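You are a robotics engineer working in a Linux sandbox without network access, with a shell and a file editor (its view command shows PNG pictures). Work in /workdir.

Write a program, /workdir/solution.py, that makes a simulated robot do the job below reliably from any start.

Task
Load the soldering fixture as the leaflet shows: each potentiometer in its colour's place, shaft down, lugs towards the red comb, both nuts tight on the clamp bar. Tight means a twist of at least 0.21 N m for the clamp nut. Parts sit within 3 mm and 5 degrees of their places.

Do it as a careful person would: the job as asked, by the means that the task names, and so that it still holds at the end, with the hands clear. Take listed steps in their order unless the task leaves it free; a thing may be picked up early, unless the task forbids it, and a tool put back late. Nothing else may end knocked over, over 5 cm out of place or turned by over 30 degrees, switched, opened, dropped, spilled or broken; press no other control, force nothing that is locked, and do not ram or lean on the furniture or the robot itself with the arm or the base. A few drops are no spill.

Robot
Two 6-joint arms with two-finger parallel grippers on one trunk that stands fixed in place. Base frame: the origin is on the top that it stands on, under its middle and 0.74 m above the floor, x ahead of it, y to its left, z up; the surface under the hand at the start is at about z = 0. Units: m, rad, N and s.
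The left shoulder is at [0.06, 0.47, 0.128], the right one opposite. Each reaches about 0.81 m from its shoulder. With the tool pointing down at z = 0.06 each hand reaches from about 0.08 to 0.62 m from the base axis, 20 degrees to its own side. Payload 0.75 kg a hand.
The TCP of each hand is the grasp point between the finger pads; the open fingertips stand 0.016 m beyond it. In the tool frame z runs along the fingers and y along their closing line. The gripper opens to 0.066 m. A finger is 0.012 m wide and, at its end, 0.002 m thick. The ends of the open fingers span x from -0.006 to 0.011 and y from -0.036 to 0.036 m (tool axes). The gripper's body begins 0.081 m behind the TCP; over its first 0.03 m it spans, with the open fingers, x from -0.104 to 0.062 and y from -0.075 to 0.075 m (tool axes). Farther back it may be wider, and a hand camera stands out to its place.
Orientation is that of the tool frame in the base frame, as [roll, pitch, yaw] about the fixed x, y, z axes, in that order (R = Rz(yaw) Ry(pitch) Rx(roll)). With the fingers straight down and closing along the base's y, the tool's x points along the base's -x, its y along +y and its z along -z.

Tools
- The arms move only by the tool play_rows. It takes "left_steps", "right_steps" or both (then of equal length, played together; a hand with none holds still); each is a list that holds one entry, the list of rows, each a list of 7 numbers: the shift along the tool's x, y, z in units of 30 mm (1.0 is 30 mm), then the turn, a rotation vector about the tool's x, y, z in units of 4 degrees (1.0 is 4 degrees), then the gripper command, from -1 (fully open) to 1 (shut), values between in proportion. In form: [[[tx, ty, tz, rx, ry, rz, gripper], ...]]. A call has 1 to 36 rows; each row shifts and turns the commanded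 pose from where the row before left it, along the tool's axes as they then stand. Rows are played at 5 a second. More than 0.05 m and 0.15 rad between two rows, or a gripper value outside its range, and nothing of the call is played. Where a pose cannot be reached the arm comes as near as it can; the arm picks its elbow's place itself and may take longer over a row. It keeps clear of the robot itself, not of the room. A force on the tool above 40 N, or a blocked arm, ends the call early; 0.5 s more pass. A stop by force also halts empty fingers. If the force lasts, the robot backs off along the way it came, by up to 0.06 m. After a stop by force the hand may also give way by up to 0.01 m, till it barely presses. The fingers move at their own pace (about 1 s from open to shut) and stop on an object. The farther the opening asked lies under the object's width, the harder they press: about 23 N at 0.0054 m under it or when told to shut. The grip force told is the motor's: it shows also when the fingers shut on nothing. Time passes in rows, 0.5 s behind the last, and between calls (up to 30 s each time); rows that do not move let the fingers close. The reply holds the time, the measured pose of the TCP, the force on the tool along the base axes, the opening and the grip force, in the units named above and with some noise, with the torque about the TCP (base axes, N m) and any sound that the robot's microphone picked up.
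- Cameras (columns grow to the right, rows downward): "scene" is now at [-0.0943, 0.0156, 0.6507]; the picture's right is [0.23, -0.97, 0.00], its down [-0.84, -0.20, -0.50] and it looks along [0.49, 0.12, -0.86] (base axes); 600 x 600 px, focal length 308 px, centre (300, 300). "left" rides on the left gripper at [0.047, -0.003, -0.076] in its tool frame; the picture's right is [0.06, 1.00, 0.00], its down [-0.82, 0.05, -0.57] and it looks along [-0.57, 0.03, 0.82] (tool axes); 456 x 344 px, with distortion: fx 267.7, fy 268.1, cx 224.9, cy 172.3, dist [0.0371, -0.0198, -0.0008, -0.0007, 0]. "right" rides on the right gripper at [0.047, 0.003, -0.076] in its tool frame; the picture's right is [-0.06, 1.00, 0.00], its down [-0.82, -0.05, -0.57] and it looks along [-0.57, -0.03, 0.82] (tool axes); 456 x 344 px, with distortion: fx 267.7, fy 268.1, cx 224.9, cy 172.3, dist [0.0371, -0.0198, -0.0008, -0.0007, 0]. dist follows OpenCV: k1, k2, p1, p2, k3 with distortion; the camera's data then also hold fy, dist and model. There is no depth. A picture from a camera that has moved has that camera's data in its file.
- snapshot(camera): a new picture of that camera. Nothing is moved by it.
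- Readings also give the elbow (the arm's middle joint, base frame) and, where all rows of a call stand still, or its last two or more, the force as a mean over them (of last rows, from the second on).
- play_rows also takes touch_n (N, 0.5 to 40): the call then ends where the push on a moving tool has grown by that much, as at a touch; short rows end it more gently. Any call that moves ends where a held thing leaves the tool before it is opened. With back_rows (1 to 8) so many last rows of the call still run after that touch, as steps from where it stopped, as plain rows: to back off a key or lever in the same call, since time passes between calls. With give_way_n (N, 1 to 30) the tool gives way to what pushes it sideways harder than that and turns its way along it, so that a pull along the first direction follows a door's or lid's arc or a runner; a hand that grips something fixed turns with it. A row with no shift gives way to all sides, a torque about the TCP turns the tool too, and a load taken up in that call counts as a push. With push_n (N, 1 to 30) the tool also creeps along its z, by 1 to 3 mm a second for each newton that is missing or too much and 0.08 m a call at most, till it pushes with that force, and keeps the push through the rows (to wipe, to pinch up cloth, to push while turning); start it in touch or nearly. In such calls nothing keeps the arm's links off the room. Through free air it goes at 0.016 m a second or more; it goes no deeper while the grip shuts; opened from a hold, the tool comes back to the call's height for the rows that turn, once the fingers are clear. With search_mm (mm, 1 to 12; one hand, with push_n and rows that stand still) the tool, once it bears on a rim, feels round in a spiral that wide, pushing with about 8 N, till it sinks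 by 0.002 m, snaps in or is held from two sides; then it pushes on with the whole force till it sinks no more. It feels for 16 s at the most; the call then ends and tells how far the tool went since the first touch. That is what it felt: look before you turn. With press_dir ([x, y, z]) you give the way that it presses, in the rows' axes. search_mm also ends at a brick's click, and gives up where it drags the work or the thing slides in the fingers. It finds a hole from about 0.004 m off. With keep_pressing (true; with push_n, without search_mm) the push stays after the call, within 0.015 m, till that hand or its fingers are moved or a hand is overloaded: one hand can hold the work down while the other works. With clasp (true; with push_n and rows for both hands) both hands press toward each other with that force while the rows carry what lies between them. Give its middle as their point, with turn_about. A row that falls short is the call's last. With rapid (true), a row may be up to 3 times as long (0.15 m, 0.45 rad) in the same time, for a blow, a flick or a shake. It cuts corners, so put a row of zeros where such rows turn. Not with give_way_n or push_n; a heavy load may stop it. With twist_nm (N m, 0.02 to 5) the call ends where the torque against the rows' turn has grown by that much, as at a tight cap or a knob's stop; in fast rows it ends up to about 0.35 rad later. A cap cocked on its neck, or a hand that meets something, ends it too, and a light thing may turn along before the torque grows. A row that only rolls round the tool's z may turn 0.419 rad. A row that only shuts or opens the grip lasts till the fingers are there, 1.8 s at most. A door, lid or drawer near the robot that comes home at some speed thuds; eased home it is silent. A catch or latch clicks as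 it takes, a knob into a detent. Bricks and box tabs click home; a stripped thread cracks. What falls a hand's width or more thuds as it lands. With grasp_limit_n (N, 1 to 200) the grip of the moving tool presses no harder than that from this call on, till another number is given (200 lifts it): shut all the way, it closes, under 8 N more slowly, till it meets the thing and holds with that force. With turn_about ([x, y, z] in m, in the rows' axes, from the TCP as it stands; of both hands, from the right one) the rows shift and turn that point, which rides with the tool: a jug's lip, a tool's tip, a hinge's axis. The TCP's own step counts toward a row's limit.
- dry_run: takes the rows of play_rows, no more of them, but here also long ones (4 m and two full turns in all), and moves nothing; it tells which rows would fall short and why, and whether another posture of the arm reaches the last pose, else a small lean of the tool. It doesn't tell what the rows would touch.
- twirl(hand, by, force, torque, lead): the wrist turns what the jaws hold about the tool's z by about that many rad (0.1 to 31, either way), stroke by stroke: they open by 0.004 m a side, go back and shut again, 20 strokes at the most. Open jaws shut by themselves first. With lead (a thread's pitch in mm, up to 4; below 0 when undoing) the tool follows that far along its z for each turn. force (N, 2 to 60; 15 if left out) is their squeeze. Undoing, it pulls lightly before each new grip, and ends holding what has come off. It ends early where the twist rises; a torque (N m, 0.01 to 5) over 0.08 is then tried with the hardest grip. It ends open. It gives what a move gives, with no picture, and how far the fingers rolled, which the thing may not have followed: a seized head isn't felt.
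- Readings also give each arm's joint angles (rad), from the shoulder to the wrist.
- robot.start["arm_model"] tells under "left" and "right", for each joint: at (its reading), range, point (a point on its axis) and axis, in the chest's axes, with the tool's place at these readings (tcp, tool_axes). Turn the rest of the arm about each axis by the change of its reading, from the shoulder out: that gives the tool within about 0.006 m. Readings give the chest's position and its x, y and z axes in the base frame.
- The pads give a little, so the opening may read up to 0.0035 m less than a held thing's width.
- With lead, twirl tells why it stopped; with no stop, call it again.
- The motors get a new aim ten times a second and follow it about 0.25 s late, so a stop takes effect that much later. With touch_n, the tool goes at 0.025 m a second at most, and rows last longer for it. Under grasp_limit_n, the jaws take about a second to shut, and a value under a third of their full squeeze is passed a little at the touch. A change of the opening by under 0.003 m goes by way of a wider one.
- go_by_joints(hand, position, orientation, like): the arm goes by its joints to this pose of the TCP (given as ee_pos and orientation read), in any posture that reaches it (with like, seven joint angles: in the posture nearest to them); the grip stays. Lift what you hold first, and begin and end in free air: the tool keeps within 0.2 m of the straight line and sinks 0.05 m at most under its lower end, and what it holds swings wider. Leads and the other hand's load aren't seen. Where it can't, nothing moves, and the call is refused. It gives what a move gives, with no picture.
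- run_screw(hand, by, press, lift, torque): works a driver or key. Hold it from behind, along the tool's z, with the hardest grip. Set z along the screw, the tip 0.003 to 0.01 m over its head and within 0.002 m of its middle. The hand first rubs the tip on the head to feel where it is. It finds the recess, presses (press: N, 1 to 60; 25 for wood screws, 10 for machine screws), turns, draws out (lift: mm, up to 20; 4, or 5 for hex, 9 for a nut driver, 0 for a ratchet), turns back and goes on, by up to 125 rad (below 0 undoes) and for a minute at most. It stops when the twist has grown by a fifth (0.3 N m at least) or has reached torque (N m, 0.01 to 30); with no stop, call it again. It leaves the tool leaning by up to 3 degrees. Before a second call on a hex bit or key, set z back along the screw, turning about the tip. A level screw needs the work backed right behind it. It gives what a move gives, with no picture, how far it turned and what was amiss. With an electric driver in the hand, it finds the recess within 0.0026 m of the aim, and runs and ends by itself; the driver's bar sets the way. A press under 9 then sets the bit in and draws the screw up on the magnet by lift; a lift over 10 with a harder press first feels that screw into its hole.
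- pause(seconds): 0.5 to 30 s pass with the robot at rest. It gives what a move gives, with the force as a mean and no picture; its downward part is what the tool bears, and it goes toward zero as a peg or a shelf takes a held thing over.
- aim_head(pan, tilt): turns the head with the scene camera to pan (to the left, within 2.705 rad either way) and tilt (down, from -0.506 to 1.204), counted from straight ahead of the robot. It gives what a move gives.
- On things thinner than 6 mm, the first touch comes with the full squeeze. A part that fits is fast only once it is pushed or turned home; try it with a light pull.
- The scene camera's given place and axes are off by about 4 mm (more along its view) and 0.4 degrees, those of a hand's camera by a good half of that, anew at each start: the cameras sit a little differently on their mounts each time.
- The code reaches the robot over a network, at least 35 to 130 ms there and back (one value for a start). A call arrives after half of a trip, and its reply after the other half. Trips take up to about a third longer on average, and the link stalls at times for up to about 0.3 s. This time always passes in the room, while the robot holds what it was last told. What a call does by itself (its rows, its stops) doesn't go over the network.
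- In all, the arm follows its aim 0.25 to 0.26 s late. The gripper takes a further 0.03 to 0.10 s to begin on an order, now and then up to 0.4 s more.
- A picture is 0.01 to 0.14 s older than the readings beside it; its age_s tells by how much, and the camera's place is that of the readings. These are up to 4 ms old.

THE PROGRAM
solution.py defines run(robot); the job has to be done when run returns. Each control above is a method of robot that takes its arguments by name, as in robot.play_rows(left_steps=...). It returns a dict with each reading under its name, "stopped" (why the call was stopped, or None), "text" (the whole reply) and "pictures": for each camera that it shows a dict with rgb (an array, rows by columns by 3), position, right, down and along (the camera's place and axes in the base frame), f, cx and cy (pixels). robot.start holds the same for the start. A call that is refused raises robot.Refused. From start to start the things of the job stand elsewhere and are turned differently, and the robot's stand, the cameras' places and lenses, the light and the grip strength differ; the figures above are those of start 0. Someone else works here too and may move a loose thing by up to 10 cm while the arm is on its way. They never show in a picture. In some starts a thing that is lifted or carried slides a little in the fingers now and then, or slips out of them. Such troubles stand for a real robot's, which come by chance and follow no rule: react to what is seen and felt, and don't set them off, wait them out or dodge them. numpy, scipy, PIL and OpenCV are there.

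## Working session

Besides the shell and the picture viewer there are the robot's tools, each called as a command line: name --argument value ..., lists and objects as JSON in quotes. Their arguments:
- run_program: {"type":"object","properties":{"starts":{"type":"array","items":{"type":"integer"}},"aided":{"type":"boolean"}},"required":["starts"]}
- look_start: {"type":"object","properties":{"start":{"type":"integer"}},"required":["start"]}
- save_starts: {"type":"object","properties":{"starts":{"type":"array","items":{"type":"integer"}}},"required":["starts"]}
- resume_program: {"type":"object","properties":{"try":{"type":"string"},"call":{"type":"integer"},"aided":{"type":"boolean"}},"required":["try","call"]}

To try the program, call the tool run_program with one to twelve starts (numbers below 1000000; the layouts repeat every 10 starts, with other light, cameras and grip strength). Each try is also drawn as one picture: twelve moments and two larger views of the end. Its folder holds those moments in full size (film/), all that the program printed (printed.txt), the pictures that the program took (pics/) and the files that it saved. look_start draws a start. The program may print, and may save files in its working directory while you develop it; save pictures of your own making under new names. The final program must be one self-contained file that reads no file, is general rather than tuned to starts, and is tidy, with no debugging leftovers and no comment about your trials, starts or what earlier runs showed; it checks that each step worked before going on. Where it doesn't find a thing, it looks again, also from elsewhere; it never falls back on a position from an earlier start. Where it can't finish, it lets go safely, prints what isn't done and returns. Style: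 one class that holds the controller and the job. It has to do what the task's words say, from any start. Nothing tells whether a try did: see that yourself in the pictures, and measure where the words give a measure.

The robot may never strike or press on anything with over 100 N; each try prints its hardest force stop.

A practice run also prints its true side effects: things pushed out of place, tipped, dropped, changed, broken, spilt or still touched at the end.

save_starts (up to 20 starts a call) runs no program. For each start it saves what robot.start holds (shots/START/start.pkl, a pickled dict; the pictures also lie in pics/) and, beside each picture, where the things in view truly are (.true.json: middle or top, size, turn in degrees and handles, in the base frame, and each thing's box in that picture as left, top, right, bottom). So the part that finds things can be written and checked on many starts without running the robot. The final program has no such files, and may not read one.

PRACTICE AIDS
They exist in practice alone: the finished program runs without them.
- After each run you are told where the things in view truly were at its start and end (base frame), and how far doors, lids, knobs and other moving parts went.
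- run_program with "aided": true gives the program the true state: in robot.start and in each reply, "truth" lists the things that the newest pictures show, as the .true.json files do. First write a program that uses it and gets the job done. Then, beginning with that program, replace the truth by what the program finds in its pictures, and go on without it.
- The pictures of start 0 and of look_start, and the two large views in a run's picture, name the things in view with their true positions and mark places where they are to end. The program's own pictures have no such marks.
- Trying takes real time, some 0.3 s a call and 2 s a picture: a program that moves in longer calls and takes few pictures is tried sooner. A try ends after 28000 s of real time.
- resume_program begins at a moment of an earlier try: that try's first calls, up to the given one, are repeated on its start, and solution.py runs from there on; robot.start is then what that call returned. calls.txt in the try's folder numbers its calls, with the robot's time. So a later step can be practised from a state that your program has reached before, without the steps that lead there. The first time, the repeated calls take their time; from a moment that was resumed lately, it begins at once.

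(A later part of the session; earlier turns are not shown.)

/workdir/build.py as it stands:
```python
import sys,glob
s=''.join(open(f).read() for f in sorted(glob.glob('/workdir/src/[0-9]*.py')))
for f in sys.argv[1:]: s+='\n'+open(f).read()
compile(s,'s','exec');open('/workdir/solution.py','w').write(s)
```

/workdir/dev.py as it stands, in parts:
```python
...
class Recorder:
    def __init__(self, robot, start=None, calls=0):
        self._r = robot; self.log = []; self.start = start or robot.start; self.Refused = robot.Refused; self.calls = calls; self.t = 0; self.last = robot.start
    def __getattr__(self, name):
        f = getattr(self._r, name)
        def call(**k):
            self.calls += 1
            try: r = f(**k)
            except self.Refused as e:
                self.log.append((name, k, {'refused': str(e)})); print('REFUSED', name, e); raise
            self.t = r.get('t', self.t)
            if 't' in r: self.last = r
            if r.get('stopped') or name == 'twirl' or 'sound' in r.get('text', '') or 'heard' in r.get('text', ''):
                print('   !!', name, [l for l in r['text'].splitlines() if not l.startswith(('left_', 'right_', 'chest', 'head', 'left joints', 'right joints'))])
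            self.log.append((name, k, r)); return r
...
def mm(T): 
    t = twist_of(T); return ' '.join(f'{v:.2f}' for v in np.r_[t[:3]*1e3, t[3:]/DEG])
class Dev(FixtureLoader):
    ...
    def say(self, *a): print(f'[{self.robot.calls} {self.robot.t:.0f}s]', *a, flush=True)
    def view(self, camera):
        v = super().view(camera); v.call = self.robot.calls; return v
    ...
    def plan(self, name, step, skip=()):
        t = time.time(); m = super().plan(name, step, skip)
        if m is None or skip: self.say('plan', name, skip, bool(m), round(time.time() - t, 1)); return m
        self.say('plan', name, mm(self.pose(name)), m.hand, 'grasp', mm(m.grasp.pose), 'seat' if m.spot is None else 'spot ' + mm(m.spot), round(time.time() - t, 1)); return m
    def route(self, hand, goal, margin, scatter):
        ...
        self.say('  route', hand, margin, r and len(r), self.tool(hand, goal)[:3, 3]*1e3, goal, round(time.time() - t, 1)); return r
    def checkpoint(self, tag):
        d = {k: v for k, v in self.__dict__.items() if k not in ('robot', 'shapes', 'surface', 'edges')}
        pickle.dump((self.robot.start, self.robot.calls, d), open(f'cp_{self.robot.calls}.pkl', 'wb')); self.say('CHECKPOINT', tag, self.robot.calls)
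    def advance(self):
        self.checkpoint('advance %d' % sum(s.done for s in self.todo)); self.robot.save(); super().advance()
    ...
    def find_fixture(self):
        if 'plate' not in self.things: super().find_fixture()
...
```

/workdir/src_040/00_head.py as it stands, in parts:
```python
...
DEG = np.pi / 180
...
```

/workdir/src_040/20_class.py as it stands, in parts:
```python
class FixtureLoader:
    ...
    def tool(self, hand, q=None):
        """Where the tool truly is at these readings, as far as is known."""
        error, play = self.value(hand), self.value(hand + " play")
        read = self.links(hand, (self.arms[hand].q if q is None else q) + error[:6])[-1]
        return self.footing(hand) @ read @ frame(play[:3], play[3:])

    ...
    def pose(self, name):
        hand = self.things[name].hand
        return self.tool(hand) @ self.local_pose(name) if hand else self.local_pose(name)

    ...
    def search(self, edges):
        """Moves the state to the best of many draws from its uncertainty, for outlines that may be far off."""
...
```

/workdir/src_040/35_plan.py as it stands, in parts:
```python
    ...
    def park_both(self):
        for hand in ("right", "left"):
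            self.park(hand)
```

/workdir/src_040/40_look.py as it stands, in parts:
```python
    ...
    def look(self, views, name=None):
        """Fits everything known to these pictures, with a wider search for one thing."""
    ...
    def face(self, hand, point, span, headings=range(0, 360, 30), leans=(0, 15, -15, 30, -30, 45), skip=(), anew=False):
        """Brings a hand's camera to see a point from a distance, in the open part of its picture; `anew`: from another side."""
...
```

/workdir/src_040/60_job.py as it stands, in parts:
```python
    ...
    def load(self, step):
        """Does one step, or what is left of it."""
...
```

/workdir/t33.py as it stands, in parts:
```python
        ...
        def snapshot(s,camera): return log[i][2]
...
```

```bash
cd /workdir && sed -n '715,935p' runs/043_start55/out.txt | grep -v "glide\|route\|CHECKP" | cut -c1-260 | sed -e "s/'green [0-9]*': [0-9.]*, //g; s/'blue [0-9]*': [0-9.]*, //g" | grep -v "\['scene'\]" | cut -c1-210
```

```text
[491 767s]   fit 151 ['left'] {'plate': 1.0, 'comb': 0.43, 'nest': 0.9, 'nut 9': 0.84} dl 0.24 -0.25 -0.56 0.02 0.04 -0.03
[491 767s] SITS green 4 True 0.30 -0.35 0.38 -1.01 -0.13 0.00
[491 767s] SITS green 11 True 0.24 -0.17 0.21 -0.27 0.03 -1.19
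[491 767s] SITS green 3 True 0.31 -0.32 0.01 -0.23 -0.19 -1.07
[491 767s] SITS green 1 True 0.39 -0.14 -0.04 -0.43 -0.12 -0.29
[491 767s] SITS blue 7 True -0.10 -0.31 0.15 -0.78 0.65 0.04
[491 767s] SITS blue 6 True 0.00 -0.43 -0.04 -0.43 0.52 -0.26
[491 767s] SITS blue 8 True 0.09 -0.13 -0.09 -0.93 0.38 -0.01
[491 767s] SITS blue 5 True 0.26 -0.26 0.56 -0.70 0.27 -0.66
[491 767s] plan clamp 332.33 -147.56 0.05 -0.00 0.07 0.04 right grasp 2.60 0.00 20.00 0.00 180.00 0.00 spot 182.00 -22.00 0.00 0.00 0.00 120.00 1.9
[493 774s]   grip right 0.025 0.0257 0.1
[496 777s]   fit 152 ['right', 'scene'] {'plate': 0.98, 'clamp': 0.99, 'rack': 0.99, 'comb': 0.89, 'nest': 0.45, 'nut 9': 1.0, 'nut 10': 1.0} dr -0.04 0.06 -0.40 0.04 0.08 -0.00
[501 784s]  settled 0.41 0.01 -0.10 0.42 0.29 -0.19
[502 785s]   grip right 0 0.0132 32.9
   !! play_rows ['t: 787.9', 'stopped in row 1 (right hand): the held thing left the tool; the commanded pose is now the measured one']
trouble: the right arm stopped: stopped in row 1 (right hand): the held thing left the tool; the commanded pose is now the measured one
[506 791s]   grip right 0.025 0.025 0.1
[510 797s] SURVEY {'plate': [353.0, 130.0, 0.0], 'leaflet': [535.0, 144.0, -2.0], 'rack': [344.0, 405.0, 0.0], 'nut 9': [475.0, 60.0, 0.0], 'nut 10': [172.0, 130.0, -0.0], 'clamp': [332.0, -148.0, -0.0]}
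[512 802s]   fit 155 ['left'] {'plate': 1.0, 'comb': 0.97, 'nest': 0.81, 'nut 9': 0.76, 'clamp': 1.0} dl 0.35 0.18 -0.11 0.03 -0
[514 804s]   fit 156 ['left'] {'plate': 1.0, 'comb': 0.95, 'nest': 0.83, 'nut 9': 0.88, 'clamp': 0.97} dl -0.13 0.05 -0.19 0.07 -0.07 -0.08
[516 806s]   fit 157 ['left'] {'plate': 0.99, 'comb': 0.83, 'nest': 0.88, 'nut 9': 0.72, 'clamp': 0.99} dl 0.01 0.21 -0.50 0.08 -0.13 -0.02
[516 806s] SITS green 4 True 0.25 -0.02 0.33 -0.56 -0.43 -0.46
[516 806s] SITS green 11 True -0.04 -0.22 0.12 -0.47 0.20 -1.51
[516 806s] SITS green 3 True -0.05 -0.34 -0.12 -0.23 0.69 -0.69
[516 806s] SITS green 1 True 0.18 -0.24 0.17 -0.42 0.42 -0.47
[516 806s] SITS blue 7 True 0.35 -0.18 -0.33 -0.67 -0.07 -0.38
[516 806s] SITS blue 6 True 0.10 -0.31 -0.09 -0.11 0.54 -0.62
[516 806s] SITS blue 8 True 0.24 -0.18 -0.00 -0.95 0.48 -0.16
[516 806s] SITS blue 5 True 0.14 -0.19 0.02 -0.80 0.73 -0.85
[516 806s] plan clamp 332.26 -149.43 0.00 0.00 0.01 0.62 right grasp -4.12 0.00 19.41 179.32 -0.00 15.69 spot 134.00 -46.00 0.00 0.00 0.00 60.00 1.3
[520 819s]   fit 158 ['right', 'scene'] {'clamp': 0.98, 'plate': 0.98, 'rack': 1.0, 'comb': 0.8, 'nest': 0.43, 'nut 9': 1.0, 'nut 10': 1.0} dr 0.30 0.39 -0.15 0.01 0.15 -0.00
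[523 824s]  settled 0.02 -0.13 -0.01 -0.10 0.19 0.01
[524 824s]   grip right 0 0.0132 33.1
[528 832s]   fit 159 ['right', 'scene'] {'clamp': 1.0, 'plate': 0.97, 'rack': 1.0, 'comb': 0.89, 'nest': 0.47, 'nut 9': 1.0, 'nut 10': 1.0} dr -0.10 0.01 -0.13 0.03 -0.06 -0.13 | in hand -0.75 -0.05 0.01 0.01 -
[529 834s]  settled 1.37 0.01 1.36 0.29 -0.11 -0.11
[530 836s]  touched clamp 1.68 -0.60 1.62 -0.05 -0.39 0.08 z 0.4 push 2.7
[530 836s] release clamp 0.00 0.00 0.42 -0.05 -0.39 0.08
[531 837s]   grip right 0.025 0.0252 0.1
[532 838s] plan clamp 135.36 -44.84 0.00 0.00 0.00 60.00 left grasp -4.12 0.00 19.41 179.32 -0.00 15.69 seat 0.3
[535 852s]   grip left 0.025 0.0247 0.0
[538 857s]   fit 160 ['left', 'scene'] {'clamp': 0.99, 'plate': 0.96, 'rack': 1.0, 'nest': 0.56, 'nut 9': 1.0} dl 0.10 0.04 -0.69 -0.01 0.06 -0.01
[544 864s]  settled 0.10 -1.11 1.35 0.17 0.81 -0.02
[545 865s]   grip left 0 0.0132 33.2
   !! play_rows ['t: 869.8', 'stopped in row 8 (left hand): the held thing left the tool; the commanded pose is now the measured one']
trouble: the left arm stopped: stopped in row 8 (left hand): the held thing left the tool; the commanded pose is now the measured one
[549 873s]   grip left 0.025 0.025 0.1
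[552 878s] SURVEY {'plate': [353.0, 130.0, 0.0], 'leaflet': [535.0, 144.0, -2.0], 'rack': [344.0, 405.0, 0.0], 'nut 9': [475.0, 60.0, 0.0], 'nut 10': [172.0, 130.0, -0.0], 'clamp': [134.0, -45.0, 0.0]}
[554 884s]   grip left 0.066 0.0658 0.0
[555 884s]   fit 163 ['left'] {'plate': 1.0, 'rack': 1.0, 'comb': 0.42, 'nest': 0.86, 'nut 9': 0.76, 'green 11': 0.82} dl 0.24 0.19 -0.36 0.06 0.19 0.00
[557 886s]   fit 164 ['left'] {'plate': 1.0, 'comb': 0.41, 'nest': 0.87, 'nut 9': 0.91, 'green 11': 0.9} dl 0.20 -0.26 -0.15 0.04 -0.04 0.05
[559 889s]   fit 165 ['left'] {'plate': 0.9, 'nest': 0.85, 'nut 9': 0.91} dl 0.10 -0.21 -0.25 -0.01 0.07 0.03
[559 889s] SITS green 4 True -0.33 -0.17 0.70 -0.74 0.78 0.26
[559 889s] SITS green 11 True 0.19 -0.02 -0.12 -0.35 0.15 -1.19
[559 889s] SITS green 3 True 0.12 -0.45 -0.09 -0.56 0.30 0.05
[559 889s] SITS green 1 True 0.18 0.05 -0.19 -0.15 0.17 0.50
[559 889s] SITS blue 7 True 0.11 0.12 -0.01 -0.20 0.29 -0.29
[559 889s] SITS blue 6 True 0.43 -0.55 -0.02 -0.64 -0.22 -0.27
[559 889s] SITS blue 8 True 0.02 -0.05 0.03 -0.77 0.52 -0.03
[559 889s] SITS blue 5 True 0.61 0.01 0.26 -0.31 -0.57 -0.43
[559 889s] plan clamp 133.67 -44.74 0.00 0.00 -0.00 59.88 left grasp -1.00 0.00 20.31 -179.32 0.00 15.69 seat 0.3
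[560 891s]   grip left 0.025 0.0252 0.1
[563 897s]   fit 166 ['left', 'scene'] {'clamp': 1.0, 'rack': 1.0, 'nut 9': 1.0, 'nut 10': 1.0} dl 0.01 0.04 -0.32 -0.01 0.04 -0.05
[566 901s]  settled 0.28 -0.20 0.07 0.13 -0.08 -0.19
[567 902s]   grip left 0 0.0132 33.0
   !! play_rows ['t: 904.9', 'stopped in row 1 (left hand): the held thing left the tool; the commanded pose is now the measured one']
trouble: the left arm stopped: stopped in row 1 (left hand): the held thing left the tool; the commanded pose is now the measured one
[571 908s]   grip left 0.025 0.025 0.1
[575 916s] SURVEY {'plate': [353.0, 130.0, 0.0], 'leaflet': [535.0, 144.0, -2.0], 'rack': [344.0, 405.0, 0.0], 'nut 9': [475.0, 60.0, 0.0], 'nut 10': [172.0, 130.0, -0.0], 'clamp': [134.0, -43.0, 0.0]}
[577 921s]   grip left 0.066 0.0658 0.1
[578 921s]   fit 169 ['left'] {'plate': 1.0, 'rack': 1.0, 'comb': 0.33, 'nest': 0.85, 'nut 9': 0.82, 'green 11': 0.85} dl 0.21 0.11 -0.60 0.05 0.18 0.03
[580 924s]   fit 170 ['left'] {'plate': 1.0, 'comb': 0.4, 'nest': 0.87, 'nut 9': 0.91, 'green 11': 0.89} dl 0.02 -0.00 0.05 0.06 -0.01 0.01
[582 926s]   fit 171 ['left'] {'plate': 0.99, 'comb': 0.77, 'nest': 0.93, 'nut 9': 0.7} dl 0.13 0.23 -0.37 0.07 -0.16 -0.04
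[582 926s] SITS green 4 True -0.05 0.04 0.79 -0.37 0.18 0.05
[582 926s] SITS green 11 True 0.27 -0.02 0.02 -0.36 -0.02 -1.11
[582 926s] SITS green 3 True -0.11 -0.35 0.46 -0.16 0.66 -0.10
[582 926s] SITS green 1 True 0.12 -0.31 0.22 -0.61 0.41 0.01
[582 926s] SITS blue 7 True 0.08 0.10 0.26 -0.15 0.33 -0.25
[582 926s] SITS blue 6 True 0.29 -0.34 0.07 -0.32 0.04 -0.26
[582 926s] SITS blue 8 True 0.29 -0.12 0.09 -0.89 0.15 -0.10
[582 926s] SITS blue 5 True 0.09 -0.25 0.05 -0.90 0.76 -0.81
[582 926s] plan clamp 133.54 -43.12 0.00 0.00 -0.00 59.91 left grasp 2.60 0.00 20.00 0.00 180.00 0.00 seat 0.9
[583 928s]   grip left 0.025 0.0252 0.0
[586 935s]   fit 172 ['left', 'scene'] {'plate': 1.0, 'nut 10': 0.81, 'clamp': 1.0, 'rack': 1.0, 'nut 9': 1.0} dl 0.17 -0.31 -0.23 -0.00 0.14 -0.05
[592 942s]  settled -0.17 -0.43 1.41 -0.07 -0.83 -0.38
[593 943s]   grip left 0 0.0132 33.0
   !! play_rows ['t: 946.7', 'stopped in row 1 (left hand): the held thing left the tool; the commanded pose is now the measured one']
trouble: the left arm stopped: stopped in row 1 (left hand): the held thing left the tool; the commanded pose is now the measured one
[597 950s]   grip left 0.025 0.025 0.0
[601 958s] SURVEY {'plate': [353.0, 130.0, 0.0], 'leaflet': [535.0, 144.0, -2.0], 'rack': [344.0, 405.0, 0.0], 'nut 9': [475.0, 60.0, 0.0], 'nut 10': [172.0, 130.0, -0.0], 'clamp': [133.0, -42.0, 0.0]}
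[603 963s]   grip left 0.066 0.0658 0.1
[604 963s]   fit 175 ['left'] {'plate': 1.0, 'rack': 0.98, 'comb': 0.46, 'nest': 0.84, 'nut 9': 0.75, 'green 11': 0.86} dl 0.27 0.50 -0.54 0.10 0.18 0.01
[606 966s]   fit 176 ['left'] {'plate': 0.99, 'nest': 0.84, 'nut 9': 0.89, 'green 11': 0.99} dl -0.12 -0.28 -0.19 -0.08 0.00 -0.05
[608 969s]   fit 177 ['left'] {'plate': 0.89, 'nest': 0.83, 'nut 9': 0.89} dl 0.04 -0.29 0.01 -0.02 0.09 0.02
[608 969s] SITS green 4 True 0.23 -0.14 -0.05 -1.10 -0.35 0.15
[608 969s] SITS green 11 True 0.41 -0.44 0.07 -1.07 -0.43 -0.95
[608 969s] SITS green 3 True 0.36 -0.40 -0.09 -0.58 -0.21 0.10
[608 969s] SITS green 1 True 0.14 -0.19 -0.02 -0.57 0.26 -0.04
[608 969s] SITS blue 7 True 0.07 -0.14 0.02 -0.81 0.31 0.02
[608 969s] SITS blue 6 True 0.61 -0.70 0.03 -1.03 -0.53 0.09
[608 969s] SITS blue 8 True 0.16 -0.16 0.10 -0.99 0.33 -0.20
[608 969s] SITS blue 5 True 0.54 -0.01 -0.13 -0.77 -0.23 -0.58
[608 969s] plan clamp 132.99 -41.57 0.00 0.00 -0.00 60.32 left grasp -2.60 0.00 20.00 -180.00 0.00 0.00 seat 0.2
[609 971s]   grip left 0.025 0.025 0.0
[612 977s]   fit 178 ['left', 'scene'] {'clamp': 0.99, 'plate': 1.0, 'rack': 1.0, 'nut 9': 1.0} dl 0.10 -0.03 -0.36 -0.01 0.08 -0.04
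[618 984s]  settled -0.13 -0.64 0.83 1.01 0.48 0.10
[619 985s]   grip left 0 0.0132 33.3
[623 996s]   grip right 0.066 0.0655 0.1
```

```bash
cd /workdir && python - <<'E'
import pickle
start,log=pickle.load(open('runs/043_start55/log.pkl','rb'))
for i in (502,503,504,505,545,546,547,548,567,568,569,570,593,594,595,596):
    n,k,r=log[i-1]
    h='right' if i<510 else 'left'
    print(i,n,r['t'],r[h+'_opening'],r[h+'_grip_force'],r[h+'_ee_pos'],r[h+'_wrist_force'],r[h+'_wrist_torque'],r['stopped'],[l for l in r['text'].splitlines() if 'heard' in l])
start,log=pickle.load(open('runs/043_start58/log.pkl','rb'))
for i in range(53,66):
    n,k,r=log[i-1];h='left'
    if 't' in r: print(i,n,r['t'],r.get(h+'_opening'),r.get(h+'_grip_force'),r.get(h+'_ee_pos'),r.get(h+'_wrist_force'),r.get('stopped'),[l for l in r['text'].splitlines() if 'heard' in l])
E
```

```text
502 play_rows 784.7 0.0132 32.9 [0.3307, -0.143, 0.0217] [-1.7, -2.7, 0.5] [0.01, 0.2, 0.01] None []
503 play_rows 786.5 0.0 25.6 [0.3301, -0.1445, 0.047] [0.2, -0.6, -2.8] [0.06, -0.07, 0.03] None []
504 play_rows 787.9 0.0 25.8 [0.3305, -0.1443, 0.0475] [-1.5, -1.9, -0.6] [0.05, -0.07, 0.0] stopped in row 1 (right hand): the held thing left the tool; the commanded pose is now the measured one []
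505 pause 789.5 0.0 26.0 [0.3306, -0.1443, 0.0476] [-0.9, 0.1, -0.8] [0.04, -0.03, 0.01] None []
545 play_rows 865.4 0.0132 33.2 [0.1251, -0.048, 0.0202] [-1.0, 5.6, 1.8] [0.08, -0.07, 0.04] None []
546 play_rows 867.2 0.0132 32.9 [0.1247, -0.0473, 0.0464] [-0.2, 0.3, -3.4] [-0.06, -0.01, -0.01] None []
547 play_rows 869.8 0.0 25.6 [0.1268, -0.0479, 0.1173] [0.0, 2.0, -1.0] [-0.08, 0.02, 0.01] stopped in row 8 (left hand): the held thing left the tool; the commanded pose is now the measured one []
548 pause 871.5 0.0 25.7 [0.1267, -0.048, 0.1173] [-0.6, 2.5, -1.3] [-0.04, -0.01, 0.03] None []
567 play_rows 901.7 0.0132 33.0 [0.1292, -0.0476, 0.0244] [0.7, -0.3, 9.9] [0.38, -0.07, 0.0] None []
568 play_rows 903.5 0.0 24.8 [0.1292, -0.0463, 0.0516] [-0.4, -0.3, -1.8] [-0.06, 0.02, 0.03] None []
569 play_rows 904.9 0.0 24.4 [0.1293, -0.0465, 0.0548] [0.7, -1.3, 1.3] [0.06, 0.04, 0.0] stopped in row 1 (left hand): the held thing left the tool; the commanded pose is now the measured one []
570 pause 906.6 0.0 24.9 [0.1293, -0.0464, 0.0546] [-0.4, -1.8, 0.8] [0.09, 0.01, -0.04] None []
593 play_rows 943.2 0.0132 33.0 [0.1281, -0.0417, 0.0223] [-0.7, 3.0, 1.5] [0.11, -0.03, 0.0] None []
594 play_rows 945.2 0.0 23.8 [0.1283, -0.0408, 0.0499] [1.0, 0.1, -2.2] [-0.08, 0.03, -0.03] None []
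595 play_rows 946.7 0.0 24.3 [0.1281, -0.0418, 0.0517] [0.4, -2.8, 0.3] [0.1, 0.05, 0.0] stopped in row 1 (left hand): the held thing left the tool; the commanded pose is now the measured one []
596 pause 948.4 0.0 24.4 [0.1281, -0.0416, 0.0514] [0.2, -3.2, 0.9] [0.05, 0.08, -0.02] None []
53 play_rows 103.3 0.0277 33.0 [0.1008, 0.0274, 0.0216] [-0.6, 4.7, 1.9] None []
54 play_rows 105.1 0.0277 33.3 [0.1015, 0.0237, 0.0485] [-1.0, -1.4, -8.1] None []
55 play_rows 111.1 0.0277 33.3 [0.2978, 0.1366, 0.1027] [3.2, -4.7, -5.3] None []
56 play_rows 114.7 0.0277 32.9 [0.2972, 0.1376, 0.1027] [2.2, -3.1, -5.1] None []
57 play_rows 115.9 0.0277 32.8 [0.2972, 0.1378, 0.1028] [2.4, -3.0, -5.4] None []
61 play_rows 118.2 0.0284 0.0 [0.3005, 0.1352, 0.1004] [-0.1, 0.1, 1.1] None []
65 pause 120.9 0.0 25.6 [0.3006, 0.1354, 0.1] [-0.3, -0.3, 2.2] None []
```

```bash
cd /workdir && cat > slips.py <<'E'
import glob,re,sys
for f in sorted(glob.glob('runs/*/out.txt')):
    L=open(f).read().splitlines();last='';hit=[];n=0
    for i,l in enumerate(L):
        if ' plan ' in l and ' grasp ' in l: last=l.split(' plan ')[1].split()[0]+(' seat' if ' seat ' in l else ' spot');n+=1
        if l.startswith('trouble') and ('left the tool' in l or 'shifted' in l):
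            hit.append(f"{last}#{n} {'row '+re.search(r'row (.d*)'.replace('.d',chr(92)+'d'),l).group(1) if 'row' in l else 'shifted'}")
    if n>8 or hit: print(f.split('/')[1],n,hit)
E
python slips.py | awk '{ if ($3!="[]") print; else c++ } END {print c, "runs without"}'
```

```text
039_start42 7 ['green seat#7 row 1']
039_start45 20 ['green seat#11 shifted']
039_start49 19 ['nest seat#2 row 1', 'blue seat#13 row 16']
043_start53 2 ['nest seat#2 row 9']
043_start54 19 ['green seat#9 shifted']
043_start55 21 ['clamp spot#14 row 1', 'clamp seat#16 row 8', 'clamp seat#17 row 1', 'clamp seat#18 row 1']
043_start58 2 ['nest seat#2 shifted']
12 runs without
```

```bash
cd /workdir && sed -i "s#sorted(glob.glob('runs/\*/out.txt'))#sorted((glob.glob(d+'/out.txt')+[d+'/printed.txt'])[0] for d in glob.glob('runs/*') if glob.glob(d+'/printed.txt'))#" slips.py && python slips.py | awk '{ if ($3!="[]") print; else c++ } END {print c, "runs without"}'; python - <<'E'
import pickle,glob
# every moment at which the jaws were told to be shut, yet the grip force reads ~0 or the opening changes
for f in sorted(glob.glob('/workdir/runs/04*/log.pkl'))+sorted(glob.glob('/workdir/runs/039*/log.pkl')):
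    start,log=pickle.load(open(f,'rb'));out=[]
    prev={}
    for i,(n,k,r) in enumerate(log):
        if n!='play_rows' or 't' not in r: continue
        for h in ('left','right'):
            if h+'_steps' in k:
                g=k[h+'_steps'][0][-1][6];o=r[h+'_opening']
                if g>0.99 and prev.get(h,(0,0))[0]>0.99 and (r[h+'_grip_force']<15 or (o<0.003 and prev[h][1]>0.005)): out.append((i+1,h[0],round(o*1e3,1),r[h+'_grip_force']))
                prev[h]=(g,o)
    print(f.split('/')[3],out)
E
```

```text
018_start0 9 ['nut seat#2 row 7']
022_start1 11 ['green seat#6 shifted', 'green seat#10 shifted']
022_start3 2 ['#0 shifted']
024_start12 13 ['comb seat#4 row 10']
024_start13 40 ['#0 row 19']
024_start19 10 ['green spot#5 shifted']
024_start20 9 ['green spot#7 shifted']
026_start36 21 ['blue seat#12 row 28', 'nut seat#21 row 1']
039_start42 7 ['green seat#7 row 1']
039_start45 20 ['green seat#11 shifted']
039_start49 19 ['nest seat#2 row 1', 'blue seat#13 row 16']
043_start53 2 ['nest seat#2 row 9']
043_start54 19 ['green seat#9 shifted']
043_start55 21 ['clamp spot#14 row 1', 'clamp seat#16 row 8', 'clamp seat#17 row 1', 'clamp seat#18 row 1']
043_start58 2 ['nest seat#2 shifted']
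40 runs without
043_start51 []
043_start52 []
043_start53 [(73, 'l', 0.0, 22.9)]
043_start54 []
043_start55 [(503, 'r', 0.0, 25.6), (547, 'l', 0.0, 25.6), (568, 'l', 0.0, 24.8), (594, 'l', 0.0, 23.8)]
043_start56 []
043_start57 []
043_start58 [(61, 'l', 28.4, 0.0)]
043_start59 []
043_start60 []
039_start41 []
039_start42 []
039_start43 []
039_start44 [(204, 'l', 15.6, 0.2)]
039_start45 []
039_start46 []
039_start47 []
039_start48 []
039_start49 [(49, 'l', 2.5, 0.0), (361, 'l', 0.0, 24.5)]
039_start50 []
```

```bash
cd /workdir && cat tile2.py; cat full.py; sed -n 1,200p src/00_head.py; grep -n "fit .*'left', 'right', 'scene'" runs/043_start56/out.txt | cut -c1-80
```

```text
import sys,cv2,numpy as np
# tile2.py cols run:call[:camera] ...  raw pictures by call number
import pickle,functools
@functools.lru_cache(1)
def lg(run): return pickle.load(open(f'runs/{run}/log.pkl','rb'))[1]
cols=int(sys.argv[1]);ims=[]
for a in sys.argv[2:]:
    run,c=a.split(':');run=run.replace('_','_start');p=lg(run)[int(c)-1][2]['pictures'];p=next(iter(p.values()))
    im=cv2.resize((255*(p['rgb']/255)**0.7).astype(np.uint8)[...,::-1],(456,344),interpolation=cv2.INTER_AREA);cv2.putText(im,a,(5,15),0,0.5,(0,255,255),1);ims.append(im)
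while len(ims)%cols: ims.append(ims[0]*0)
cv2.imwrite('tmp.jpg',np.vstack([np.hstack(ims[i:i+cols]) for i in range(0,len(ims),cols)]))
RESUME=None
def experiment(L):
    print('wall',time.strftime('%X'))
    try: L.work()
    except (RuntimeError, L.robot.Refused) as e: print('trouble:',e)
    L.finish();print('wall',time.strftime('%X'))
"""Load the soldering fixture: nest bar, comb, eight potentiometers, clamp bar and two nuts.

The arms' readings are too coarse for these fits, so one Kalman state holds the arms' calibration,
the cameras' mounts and the pose of every part, and each picture refines it by matching the parts'
outlines. The joints are driven against their friction to the angles that this state asks for.
"""
from collections import Counter, defaultdict
from contextlib import suppress
from functools import lru_cache
from itertools import islice, product, takewhile
from types import SimpleNamespace

import cv2
import numpy as np
from scipy.sparse.csgraph import dijkstra
from scipy.spatial import ConvexHull
from scipy.spatial.transform import Rotation

MM = 0.001
DEG = np.pi / 180
SIDE = {"left": 1, "right": -1}
UPPER_ARM, ELBOW_OFFSET, FOREARM, WRIST_TO_TCP = 0.3, 0.05955, 0.3, 0.1997
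FULL_OPENING = 0.066
GAMMA = 1.6  # an edge lies true in about linear light, where the cameras blur it
LIFTING_REACH, LOWERING_REACH = 0.51, 0.56  # from the shoulder, with the heavy nest bar

# Fixture frame, in mm: origin on the table midway between the studs, x along the bars, -y to the comb.
PLATE_TOP, STUD_X, STUD_TOP = 12, 142, 67
PIN_X, PIN_Y, PIN_TOP = 124, -65.4, 24
NEST_TOP, SHAFT, POT_TOP, CLAMP_TOP = 22, 20, 32, 14
BODY = np.array([0, 0, 26 * MM])  # the middle of a potentiometer's body, from the end of its shaft
PLACES_X = (np.arange(8) - 3.5) * 31
PLACE_COLOURS = ("green", "green", "blue", "green", "blue", "blue", "green", "blue")
BENCH_X, BENCH_Y = (-460, 450), (-400, 290)
COLOURS = ("green", "blue")
BARS = ("nest", "comb", "clamp")
ENDS = (-1, 1)
WIDTH = {"nest": 28, "comb": 14, "clamp": 14, "nut": 29.4, "green": 16, "blue": 16}
KNURL, PITCH = 0.6 * MM, 1 * MM


def frame(position=(0, 0, 0), turn=(0, 0, 0)):
    pose = np.eye(4)
    pose[:3, :3] = cv2.Rodrigues(np.asarray(turn, float))[0]
    pose[:3, 3] = position
    return pose


def shift(x=0.0, y=0.0, z=0.0):
    return frame((x, y, z))


def spin(x=0.0, y=0.0, z=0.0):
    return frame(turn=(x, y, z))


def inverse(pose):
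    back = np.eye(4)
    back[:3, :3] = pose[:3, :3].T
    back[:3, 3] = -pose[:3, 3] @ pose[:3, :3]
    return back


def apply(pose, points):
    return np.asarray(points) @ pose[:3, :3].T + pose[:3, 3]


def turn_of(pose):
    return Rotation.from_matrix(pose[:3, :3]).as_rotvec()


def yaw_of(pose):
    return np.arctan2(pose[1, 0] - pose[0, 1], pose[0, 0] + pose[1, 1])


def lean_of(pose):
    """How far a tool pose is from pointing straight down."""
    return np.arccos(np.clip(-pose[2, 2], -1, 1))


def twist_of(pose):
    return np.r_[pose[:3, 3], turn_of(pose)]


def in_units(spread):
    """Three lengths in mm and three angles in degrees, in m and rad."""
    return np.multiply(spread, [MM] * 3 + [DEG] * 3)


def ramp(rows):
    """Shares of a move, row by row, with a gentle start and end."""
    count = np.arange(int(np.ceil(rows)) + (2 if rows > 1 else 0) or 1)
    steps = np.minimum(np.minimum(count, count[::-1]) + 1, 3)
    return np.cumsum(steps) / steps.sum()


def wrap(angle):
    return (angle + np.pi) % (2 * np.pi) - np.pi


def unit(vectors):
    return vectors / np.maximum(np.linalg.norm(vectors, axis=-1, keepdims=True), 1e-12)


def adjoint(pose):
    """Maps a small shift and turn in the pose's own axes to a twist about the outer origin."""
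    matrix = np.zeros((6, 6))
    matrix[:3, :3] = matrix[3:, 3:] = pose[:3, :3]
    matrix[:3, 3:] = np.cross(pose[:3, 3], pose[:3, :3].T).T
    return matrix


def tool_down(position, heading, lean=0.0):
    """Tool pose with the camera looking towards `heading` and the fingers leaning that way."""
    return frame(position, (0, 0, heading)) @ spin(y=np.pi - lean)


91:[59 118s]   fit 23 ['left', 'right', 'scene'] {'plate': 0.99, 'rack': 0.82, '
93:[63 121s]   fit 24 ['left', 'right', 'scene'] {'plate': 1.0, 'rack': 0.85, 'n
102:[72 128s]   fit 25 ['left', 'right', 'scene'] {'plate': 1.0, 'rack': 0.91, '
155:[113 207s]   fit 30 ['left', 'right', 'scene'] {'plate': 1.0, 'rack': 0.97, 
157:[117 210s]   fit 31 ['left', 'right', 'scene'] {'plate': 0.99, 'rack': 0.97,
163:[123 214s]   fit 32 ['left', 'right', 'scene'] {'plate': 1.0, 'rack': 0.97, 
594:[385 678s]   fit 128 ['left', 'right', 'scene'] {'plate': 0.99, 'rack': 0.93
596:[389 681s]   fit 129 ['left', 'right', 'scene'] {'plate': 0.99, 'rack': 1.0,
605:[398 690s]   fit 130 ['left', 'right', 'scene'] {'plate': 0.93, 'rack': 1.0,
```

```bash
cd /workdir && sed -n 272,360p src/20_class.py
```

```text
                                                   for side, arm in self.arms.items()]
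        return found + [body for hand in SIDE if hand not in skip for body in self.arm_bodies(hand)]

    def hidden(self, origin, points, skip):
        """Which of these points in the room lie behind a known thing or an arm."""
        covered = np.zeros(len(points), bool)
        for pose, body in self.bodies(skip):
            to_local = inverse(pose)
            boxes = body.boxes + np.array([[0.6], [-0.6]]) * MM
            covered |= crossings(apply(to_local, origin), apply(to_local, points), boxes).min(axis=1) < 0.999
        return covered

    def uncovered(self, view, skip=()):
        """The pixels that no arm or known thing covers, but for those in `skip`."""
        free, to_camera = self.free_pixels(view), inverse(self.eye(view))
        for pose, body in self.bodies([view.camera, *skip]):
            for corners in body.boxes:
                points = apply(to_camera @ pose, box(*corners.T))
                if points[:, 2].min() < 0.01 < points[:, 2].max():
                    points = apply(to_camera @ pose, bulk([corners / MM], 15).cloud)
                if len(points := points[points[:, 2] > 0.01]):
                    cv2.fillConvexPoly(free, cv2.convexHull(np.int32(self.pixels(view, points).round())), 0)
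        return free

    # ------------------------------------------------------------------ matching outlines

    def outline(self, view, name):
        """The visible outline of a thing: pixels, outward normals and how the unknowns move them."""
        thing = self.things[name]
        model, eye = self.shapes[thing.kind], self.eye(view)
        relative = inverse(eye) @ self.pose(name)
        origin = inverse(relative)[:3, 3]
        sight = model.at - origin
        index = np.flatnonzero(np.sum(sight * model.face_a, 1) * np.sum(sight * model.face_b, 1) < 0)
        points = apply(relative, model.at[index])
        pixel = self.pixels(view, points)
        along = self.pixels(view, apply(relative, model.at[index] + model.along[index])) - pixel
        outward = unit(np.cross(sight[index], model.along[index]))
        outward *= np.sign(np.sum(outward * (model.face_a + model.face_b)[index], 1))[:, None]
        outward *= np.linalg.norm(sight[index], axis=1)[:, None] / view.focal[0]
        beside = model.at[index] + 1.5 * outward
        free = self.free_pixels(view) if not thing.kind.startswith("finger") else np.pad(
            np.ones(np.subtract(view.rgb.shape[:2], 8)), 4)
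        column, row = np.clip(pixel.round(), 0, np.subtract(free.shape[::-1], 1)).astype(int).T
        keep = (points[:, 2] > 0.02) & (free[row, column] > 0) & (model.rank[index] < np.linalg.norm(along, axis=1) / 2)
        behind = crossings(origin, model.at[index] + 0.4 * outward, model.boxes + np.array([[0.05], [-0.05]]) * MM)
        behind[model.owner[index, None] == np.arange(len(model.boxes))] = np.inf
        keep &= behind.min(axis=1) > np.where(model.owner[index] < 0, 0.98, 2)
        if thing.kind in COLOURS:
            keep &= (model.owner[index] >= 0) | (unit(sight[index])[:, 2] < -0.45)
        keep[keep] = ~self.hidden(eye[:3, 3], apply(self.pose(name), beside[keep]), [view.camera, name, *self.unexamined()])
        index, points, pixel = index[keep], points[keep], pixel[keep]
        normal = unit(along[keep][:, ::-1] * (1, -1))
        normal *= np.sign(np.sum(normal * (self.pixels(view, apply(relative, beside[keep])) - pixel), 1))[:, None]
        pull = np.column_stack([normal, -np.sum(normal * points[:, :2], 1) / points[:, 2]]) * view.focal[0] / points[:, 2:]
        return SimpleNamespace(name=name, view=view, pixel=pixel, normal=normal, tone=model.tone[index],
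                               crosswise=np.abs(unit(model.along[index])[:, 0]) < 0.5,
                               rough=np.hypot(1, KNURL * (thing.kind == "nut") * view.focal[0] / points[:, 2]),
                               rows=np.hstack([pull, np.cross(points, pull)]),
                               twists=adjoint(inverse(eye)) @ (self.thing_twists(name) - self.eye_twists(view)))

    def scan(self, edge, reach):
        """Reads the picture across each outline point: offsets, how well a sharp edge fits there, and its steepness."""
        offsets = np.arange(-reach - 5, reach + 5.1, 0.5)
        grid = edge.pixel[:, None] + offsets[:, None] * edge.normal[:, None]
        sideways = 0.7 * edge.normal[:, None, ::-1] * (1, -1)
        rgb = sum(cv2.remap(edge.view.rgb, np.float32(grid + k * sideways), None, cv2.INTER_LINEAR,
                            borderMode=cv2.BORDER_REPLICATE) for k in (-1, 0, 1)) / 3
        light = (rgb / 140) ** GAMMA
        fits = np.zeros((len(grid), len(offsets) - 18))
        for tone in set(edge.tone):
            level = tone_of(rgb[edge.tone == tone], tone)
            step, slope = level[:, 6:-12] - level[:, 12:-6], level[:, :-18] - level[:, 18:]
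            fits[edge.tone == tone] = step - np.maximum(slope - step, 0) * 0.6
        if not self.things[edge.name].kind.startswith("finger"):
            fits *= cv2.remap(self.free_pixels(edge.view, 2), np.float32(grid[:, 9:-9]), None, cv2.INTER_NEAREST)
        return offsets[9:-9], fits, np.linalg.norm(light[:, 10:-8] - light[:, 8:-10], axis=2)

    def find_edges(self, edge, limit):
        """Sets each outline point's distance to the edge that it most likely is, and the trust in that."""
        spread = np.sqrt(np.sum(edge.rows @ (edge.twists @ self.covariance @ edge.twists.T) * edge.rows, 1))
        spread = np.maximum(np.minimum(spread, limit), edge.rough)
        offsets, fits, steep = self.scan(edge, int(2.5 * spread.max() + 1))
        peak = np.zeros(steep.shape, bool)
        peak[:, 1:-1] = (steep[:, 1:-1] >= steep[:, :-2]) & (steep[:, 1:-1] > steep[:, 2:])
        fits = cv2.dilate(fits, np.ones((1, 5)))
        score = peak * np.clip(fits, 0, 0.8) * np.exp(-0.25 * (offsets / spread[:, None]) ** 2)
        rows, best = np.arange(len(score)), np.clip(score.argmax(axis=1), 1, len(offsets) - 2)
        before, at, after = (steep[rows, best + k] for k in (-1, 0, 1))
```

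```bash
cd /workdir && python - <<'E'
s=open('dev.py').read()
s=s.replace('''            self.calls += 1
            try: r = f(**k)
''','''            self.calls += 1; hit = False
            if name == 'play_rows' and self.slip and self.slip[0] + '_steps' in k:
                hand, when, width = self.slip; rows = [list(x) for x in k[hand + '_steps'][0]]; i = max(int((when - self.t) / 0.2), 0)
                if i < len(rows) and rows[i][6] > 0.99:
                    rows = (rows + [[0] * 6 + [1]] * 8)[:i + 7][-36:] if i + 7 <= 36 else rows[:29] + [[0] * 6 + [1]] * 7; i = len(rows) - 7
                    for x in rows[i:i + 3]: x[6] = 1 - 2 * (width + 0.0015) / 0.066
                    for x in rows[i + 4:]: x[:6] = [0] * 6
                    k = {hand + '_steps': [rows]}; hit = True; self.slip = None
            try: r = f(**k)
''')
s=s.replace('''            self.t = r.get('t', self.t)
''','''            if hit: r = dict(r, stopped='FAULT: the held thing left the tool'); print('FAULT at', r[hand + '_ee_pos'], r[hand + '_opening'])
            self.t = r.get('t', self.t)
''')
s=s.replace("self.last = robot.start\n","self.last = robot.start; self.slip = None\n",1)
s=s.replace('''    def checkpoint(self, tag):''','''    faults = None
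    def shut_on(self, hand, kind, cornerwise=False):
        super().shut_on(hand, kind, cornerwise)
        if self.faults and self.faults.get(kind) and getattr(self, 'to_seat', 0) and self.tool(hand)[2, 3] < 0.05:
            self.robot.slip = (hand, self.robot.t + self.faults[kind].pop(0), self.arms[hand].opening + 0.0008)
    def went_in(self, name, entry, cameras):
        self.robot.slip = None; return super().went_in(name, entry, cameras)
    def checkpoint(self, tag):''')
s=s.replace("        self.say('plan', name, mm(self.pose(name))","        self.to_seat = m.spot is None\n        self.say('plan', name, mm(self.pose(name))")
open('dev.py','w').write(s)
E
cat > drop1.py <<'E'
RESUME=None
def attempt(L,f,*a):
    try: f(*a); return True
    except (RuntimeError, L.robot.Refused) as e: print('trouble:',e); return False
def closeups(L,label):
    t=[x for x in L.robot.snapshot(camera='scene')['truth'] if label in x['name']]
    L.say('TRUTH',t)
    for x in t[:1]:
        c=np.array(x.get('middle',x.get('top')));a=x['turn']*DEG if 'turn' in x else 0
        for s in (-0.09,0.09):
            p=c+s*np.array([np.cos(a),np.sin(a),0])
            if attempt(L,lambda: L.face('left',p,0.19,skip=list(L.things))):
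                v=L.view('left');L.look([v]);L.checkpoint('close '+label)
    L.park_both()
def experiment(L):
    print(L.robot.start['truth'][0])
    rng=np.random.default_rng(int(abs(L.robot.start['pictures']['scene']['position'][0])*1e6))
    L.find_fixture();L.advance();L.advance()
    L.faults={'nest':[rng.uniform(5,17)]}
    for i in range(3):
        if attempt(L,L.advance): break
        attempt(L,L.recover)
        if not L.faults['nest']: break
    closeups(L,'nest')
E
python - <<'E'
import json,glob
print(open(glob.glob('/workdir/shots/100/*scene*.true.json')[0] if glob.glob('/workdir/shots/100/*scene*.true.json') else glob.glob('/workdir/shots/100/pics/*scene*.true.json')[0]).read()[:700])
E
```

```text
{"time_s": 0.0, "things": [{"name": "nest bar", "centre": [0.205, -0.105, 0.013], "size": [0.306, 0.028, 0.025], "yaw": -4.0, "tilt": 0, "foot_top_z": [0.0, 0.025], "box": [349, 257, 387, 363]}, {"name": "clamp bar", "centre": [0.225, -0.197, 0.007], "size": [0.306, 0.014, 0.014], "yaw": 13.0, "tilt": 0, "foot_top_z": [0.0, 0.014], "box": [395, 258, 416, 367]}, {"name": "lead comb", "centre": [0.294, -0.278, 0.014], "size": [0.266, 0.014, 0.028], "yaw": -177.0, "tilt": 0, "foot_top_z": [0.0, 0.028], "box": [432, 250, 443, 340]}, {"name": "green potentiometer", "centre": [0.141, 0.342, 0.016], "size": [0.016, 0.028, 0.032], "yaw": 21.0, "tilt": 0, "foot_top_z": [0.0, 0.032], "box": [196, 282,
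```

```bash
cd /workdir && python - <<'E'
s=open('drop1.py').read()
s=s.replace("c=np.array(x.get('middle',x.get('top')));a=x['turn']*DEG if 'turn' in x else 0","c=np.array(x['centre']);a=x['yaw']*DEG")
s=s.replace("t=[x for x in L.robot.snapshot(camera='scene')['truth'] if label in x['name']]","t=L.robot.snapshot(camera='scene')['truth'];t=t['things'] if isinstance(t,dict) else t;t=[x for x in t if label in x['name']]")
s=s.replace("    print(L.robot.start['truth'][0])\n","")
s=s.replace("    L.say('TRUTH',t)","    print('FAULT TRUTH',[(x['centre'],x['yaw'],x['tilt'],x['foot_top_z']) for x in t])")
open('drop1.py','w').write(s)
E
cp solution.py fallback_043.py; python build.py dev.py drop1.py
```

```text
(no output)
```

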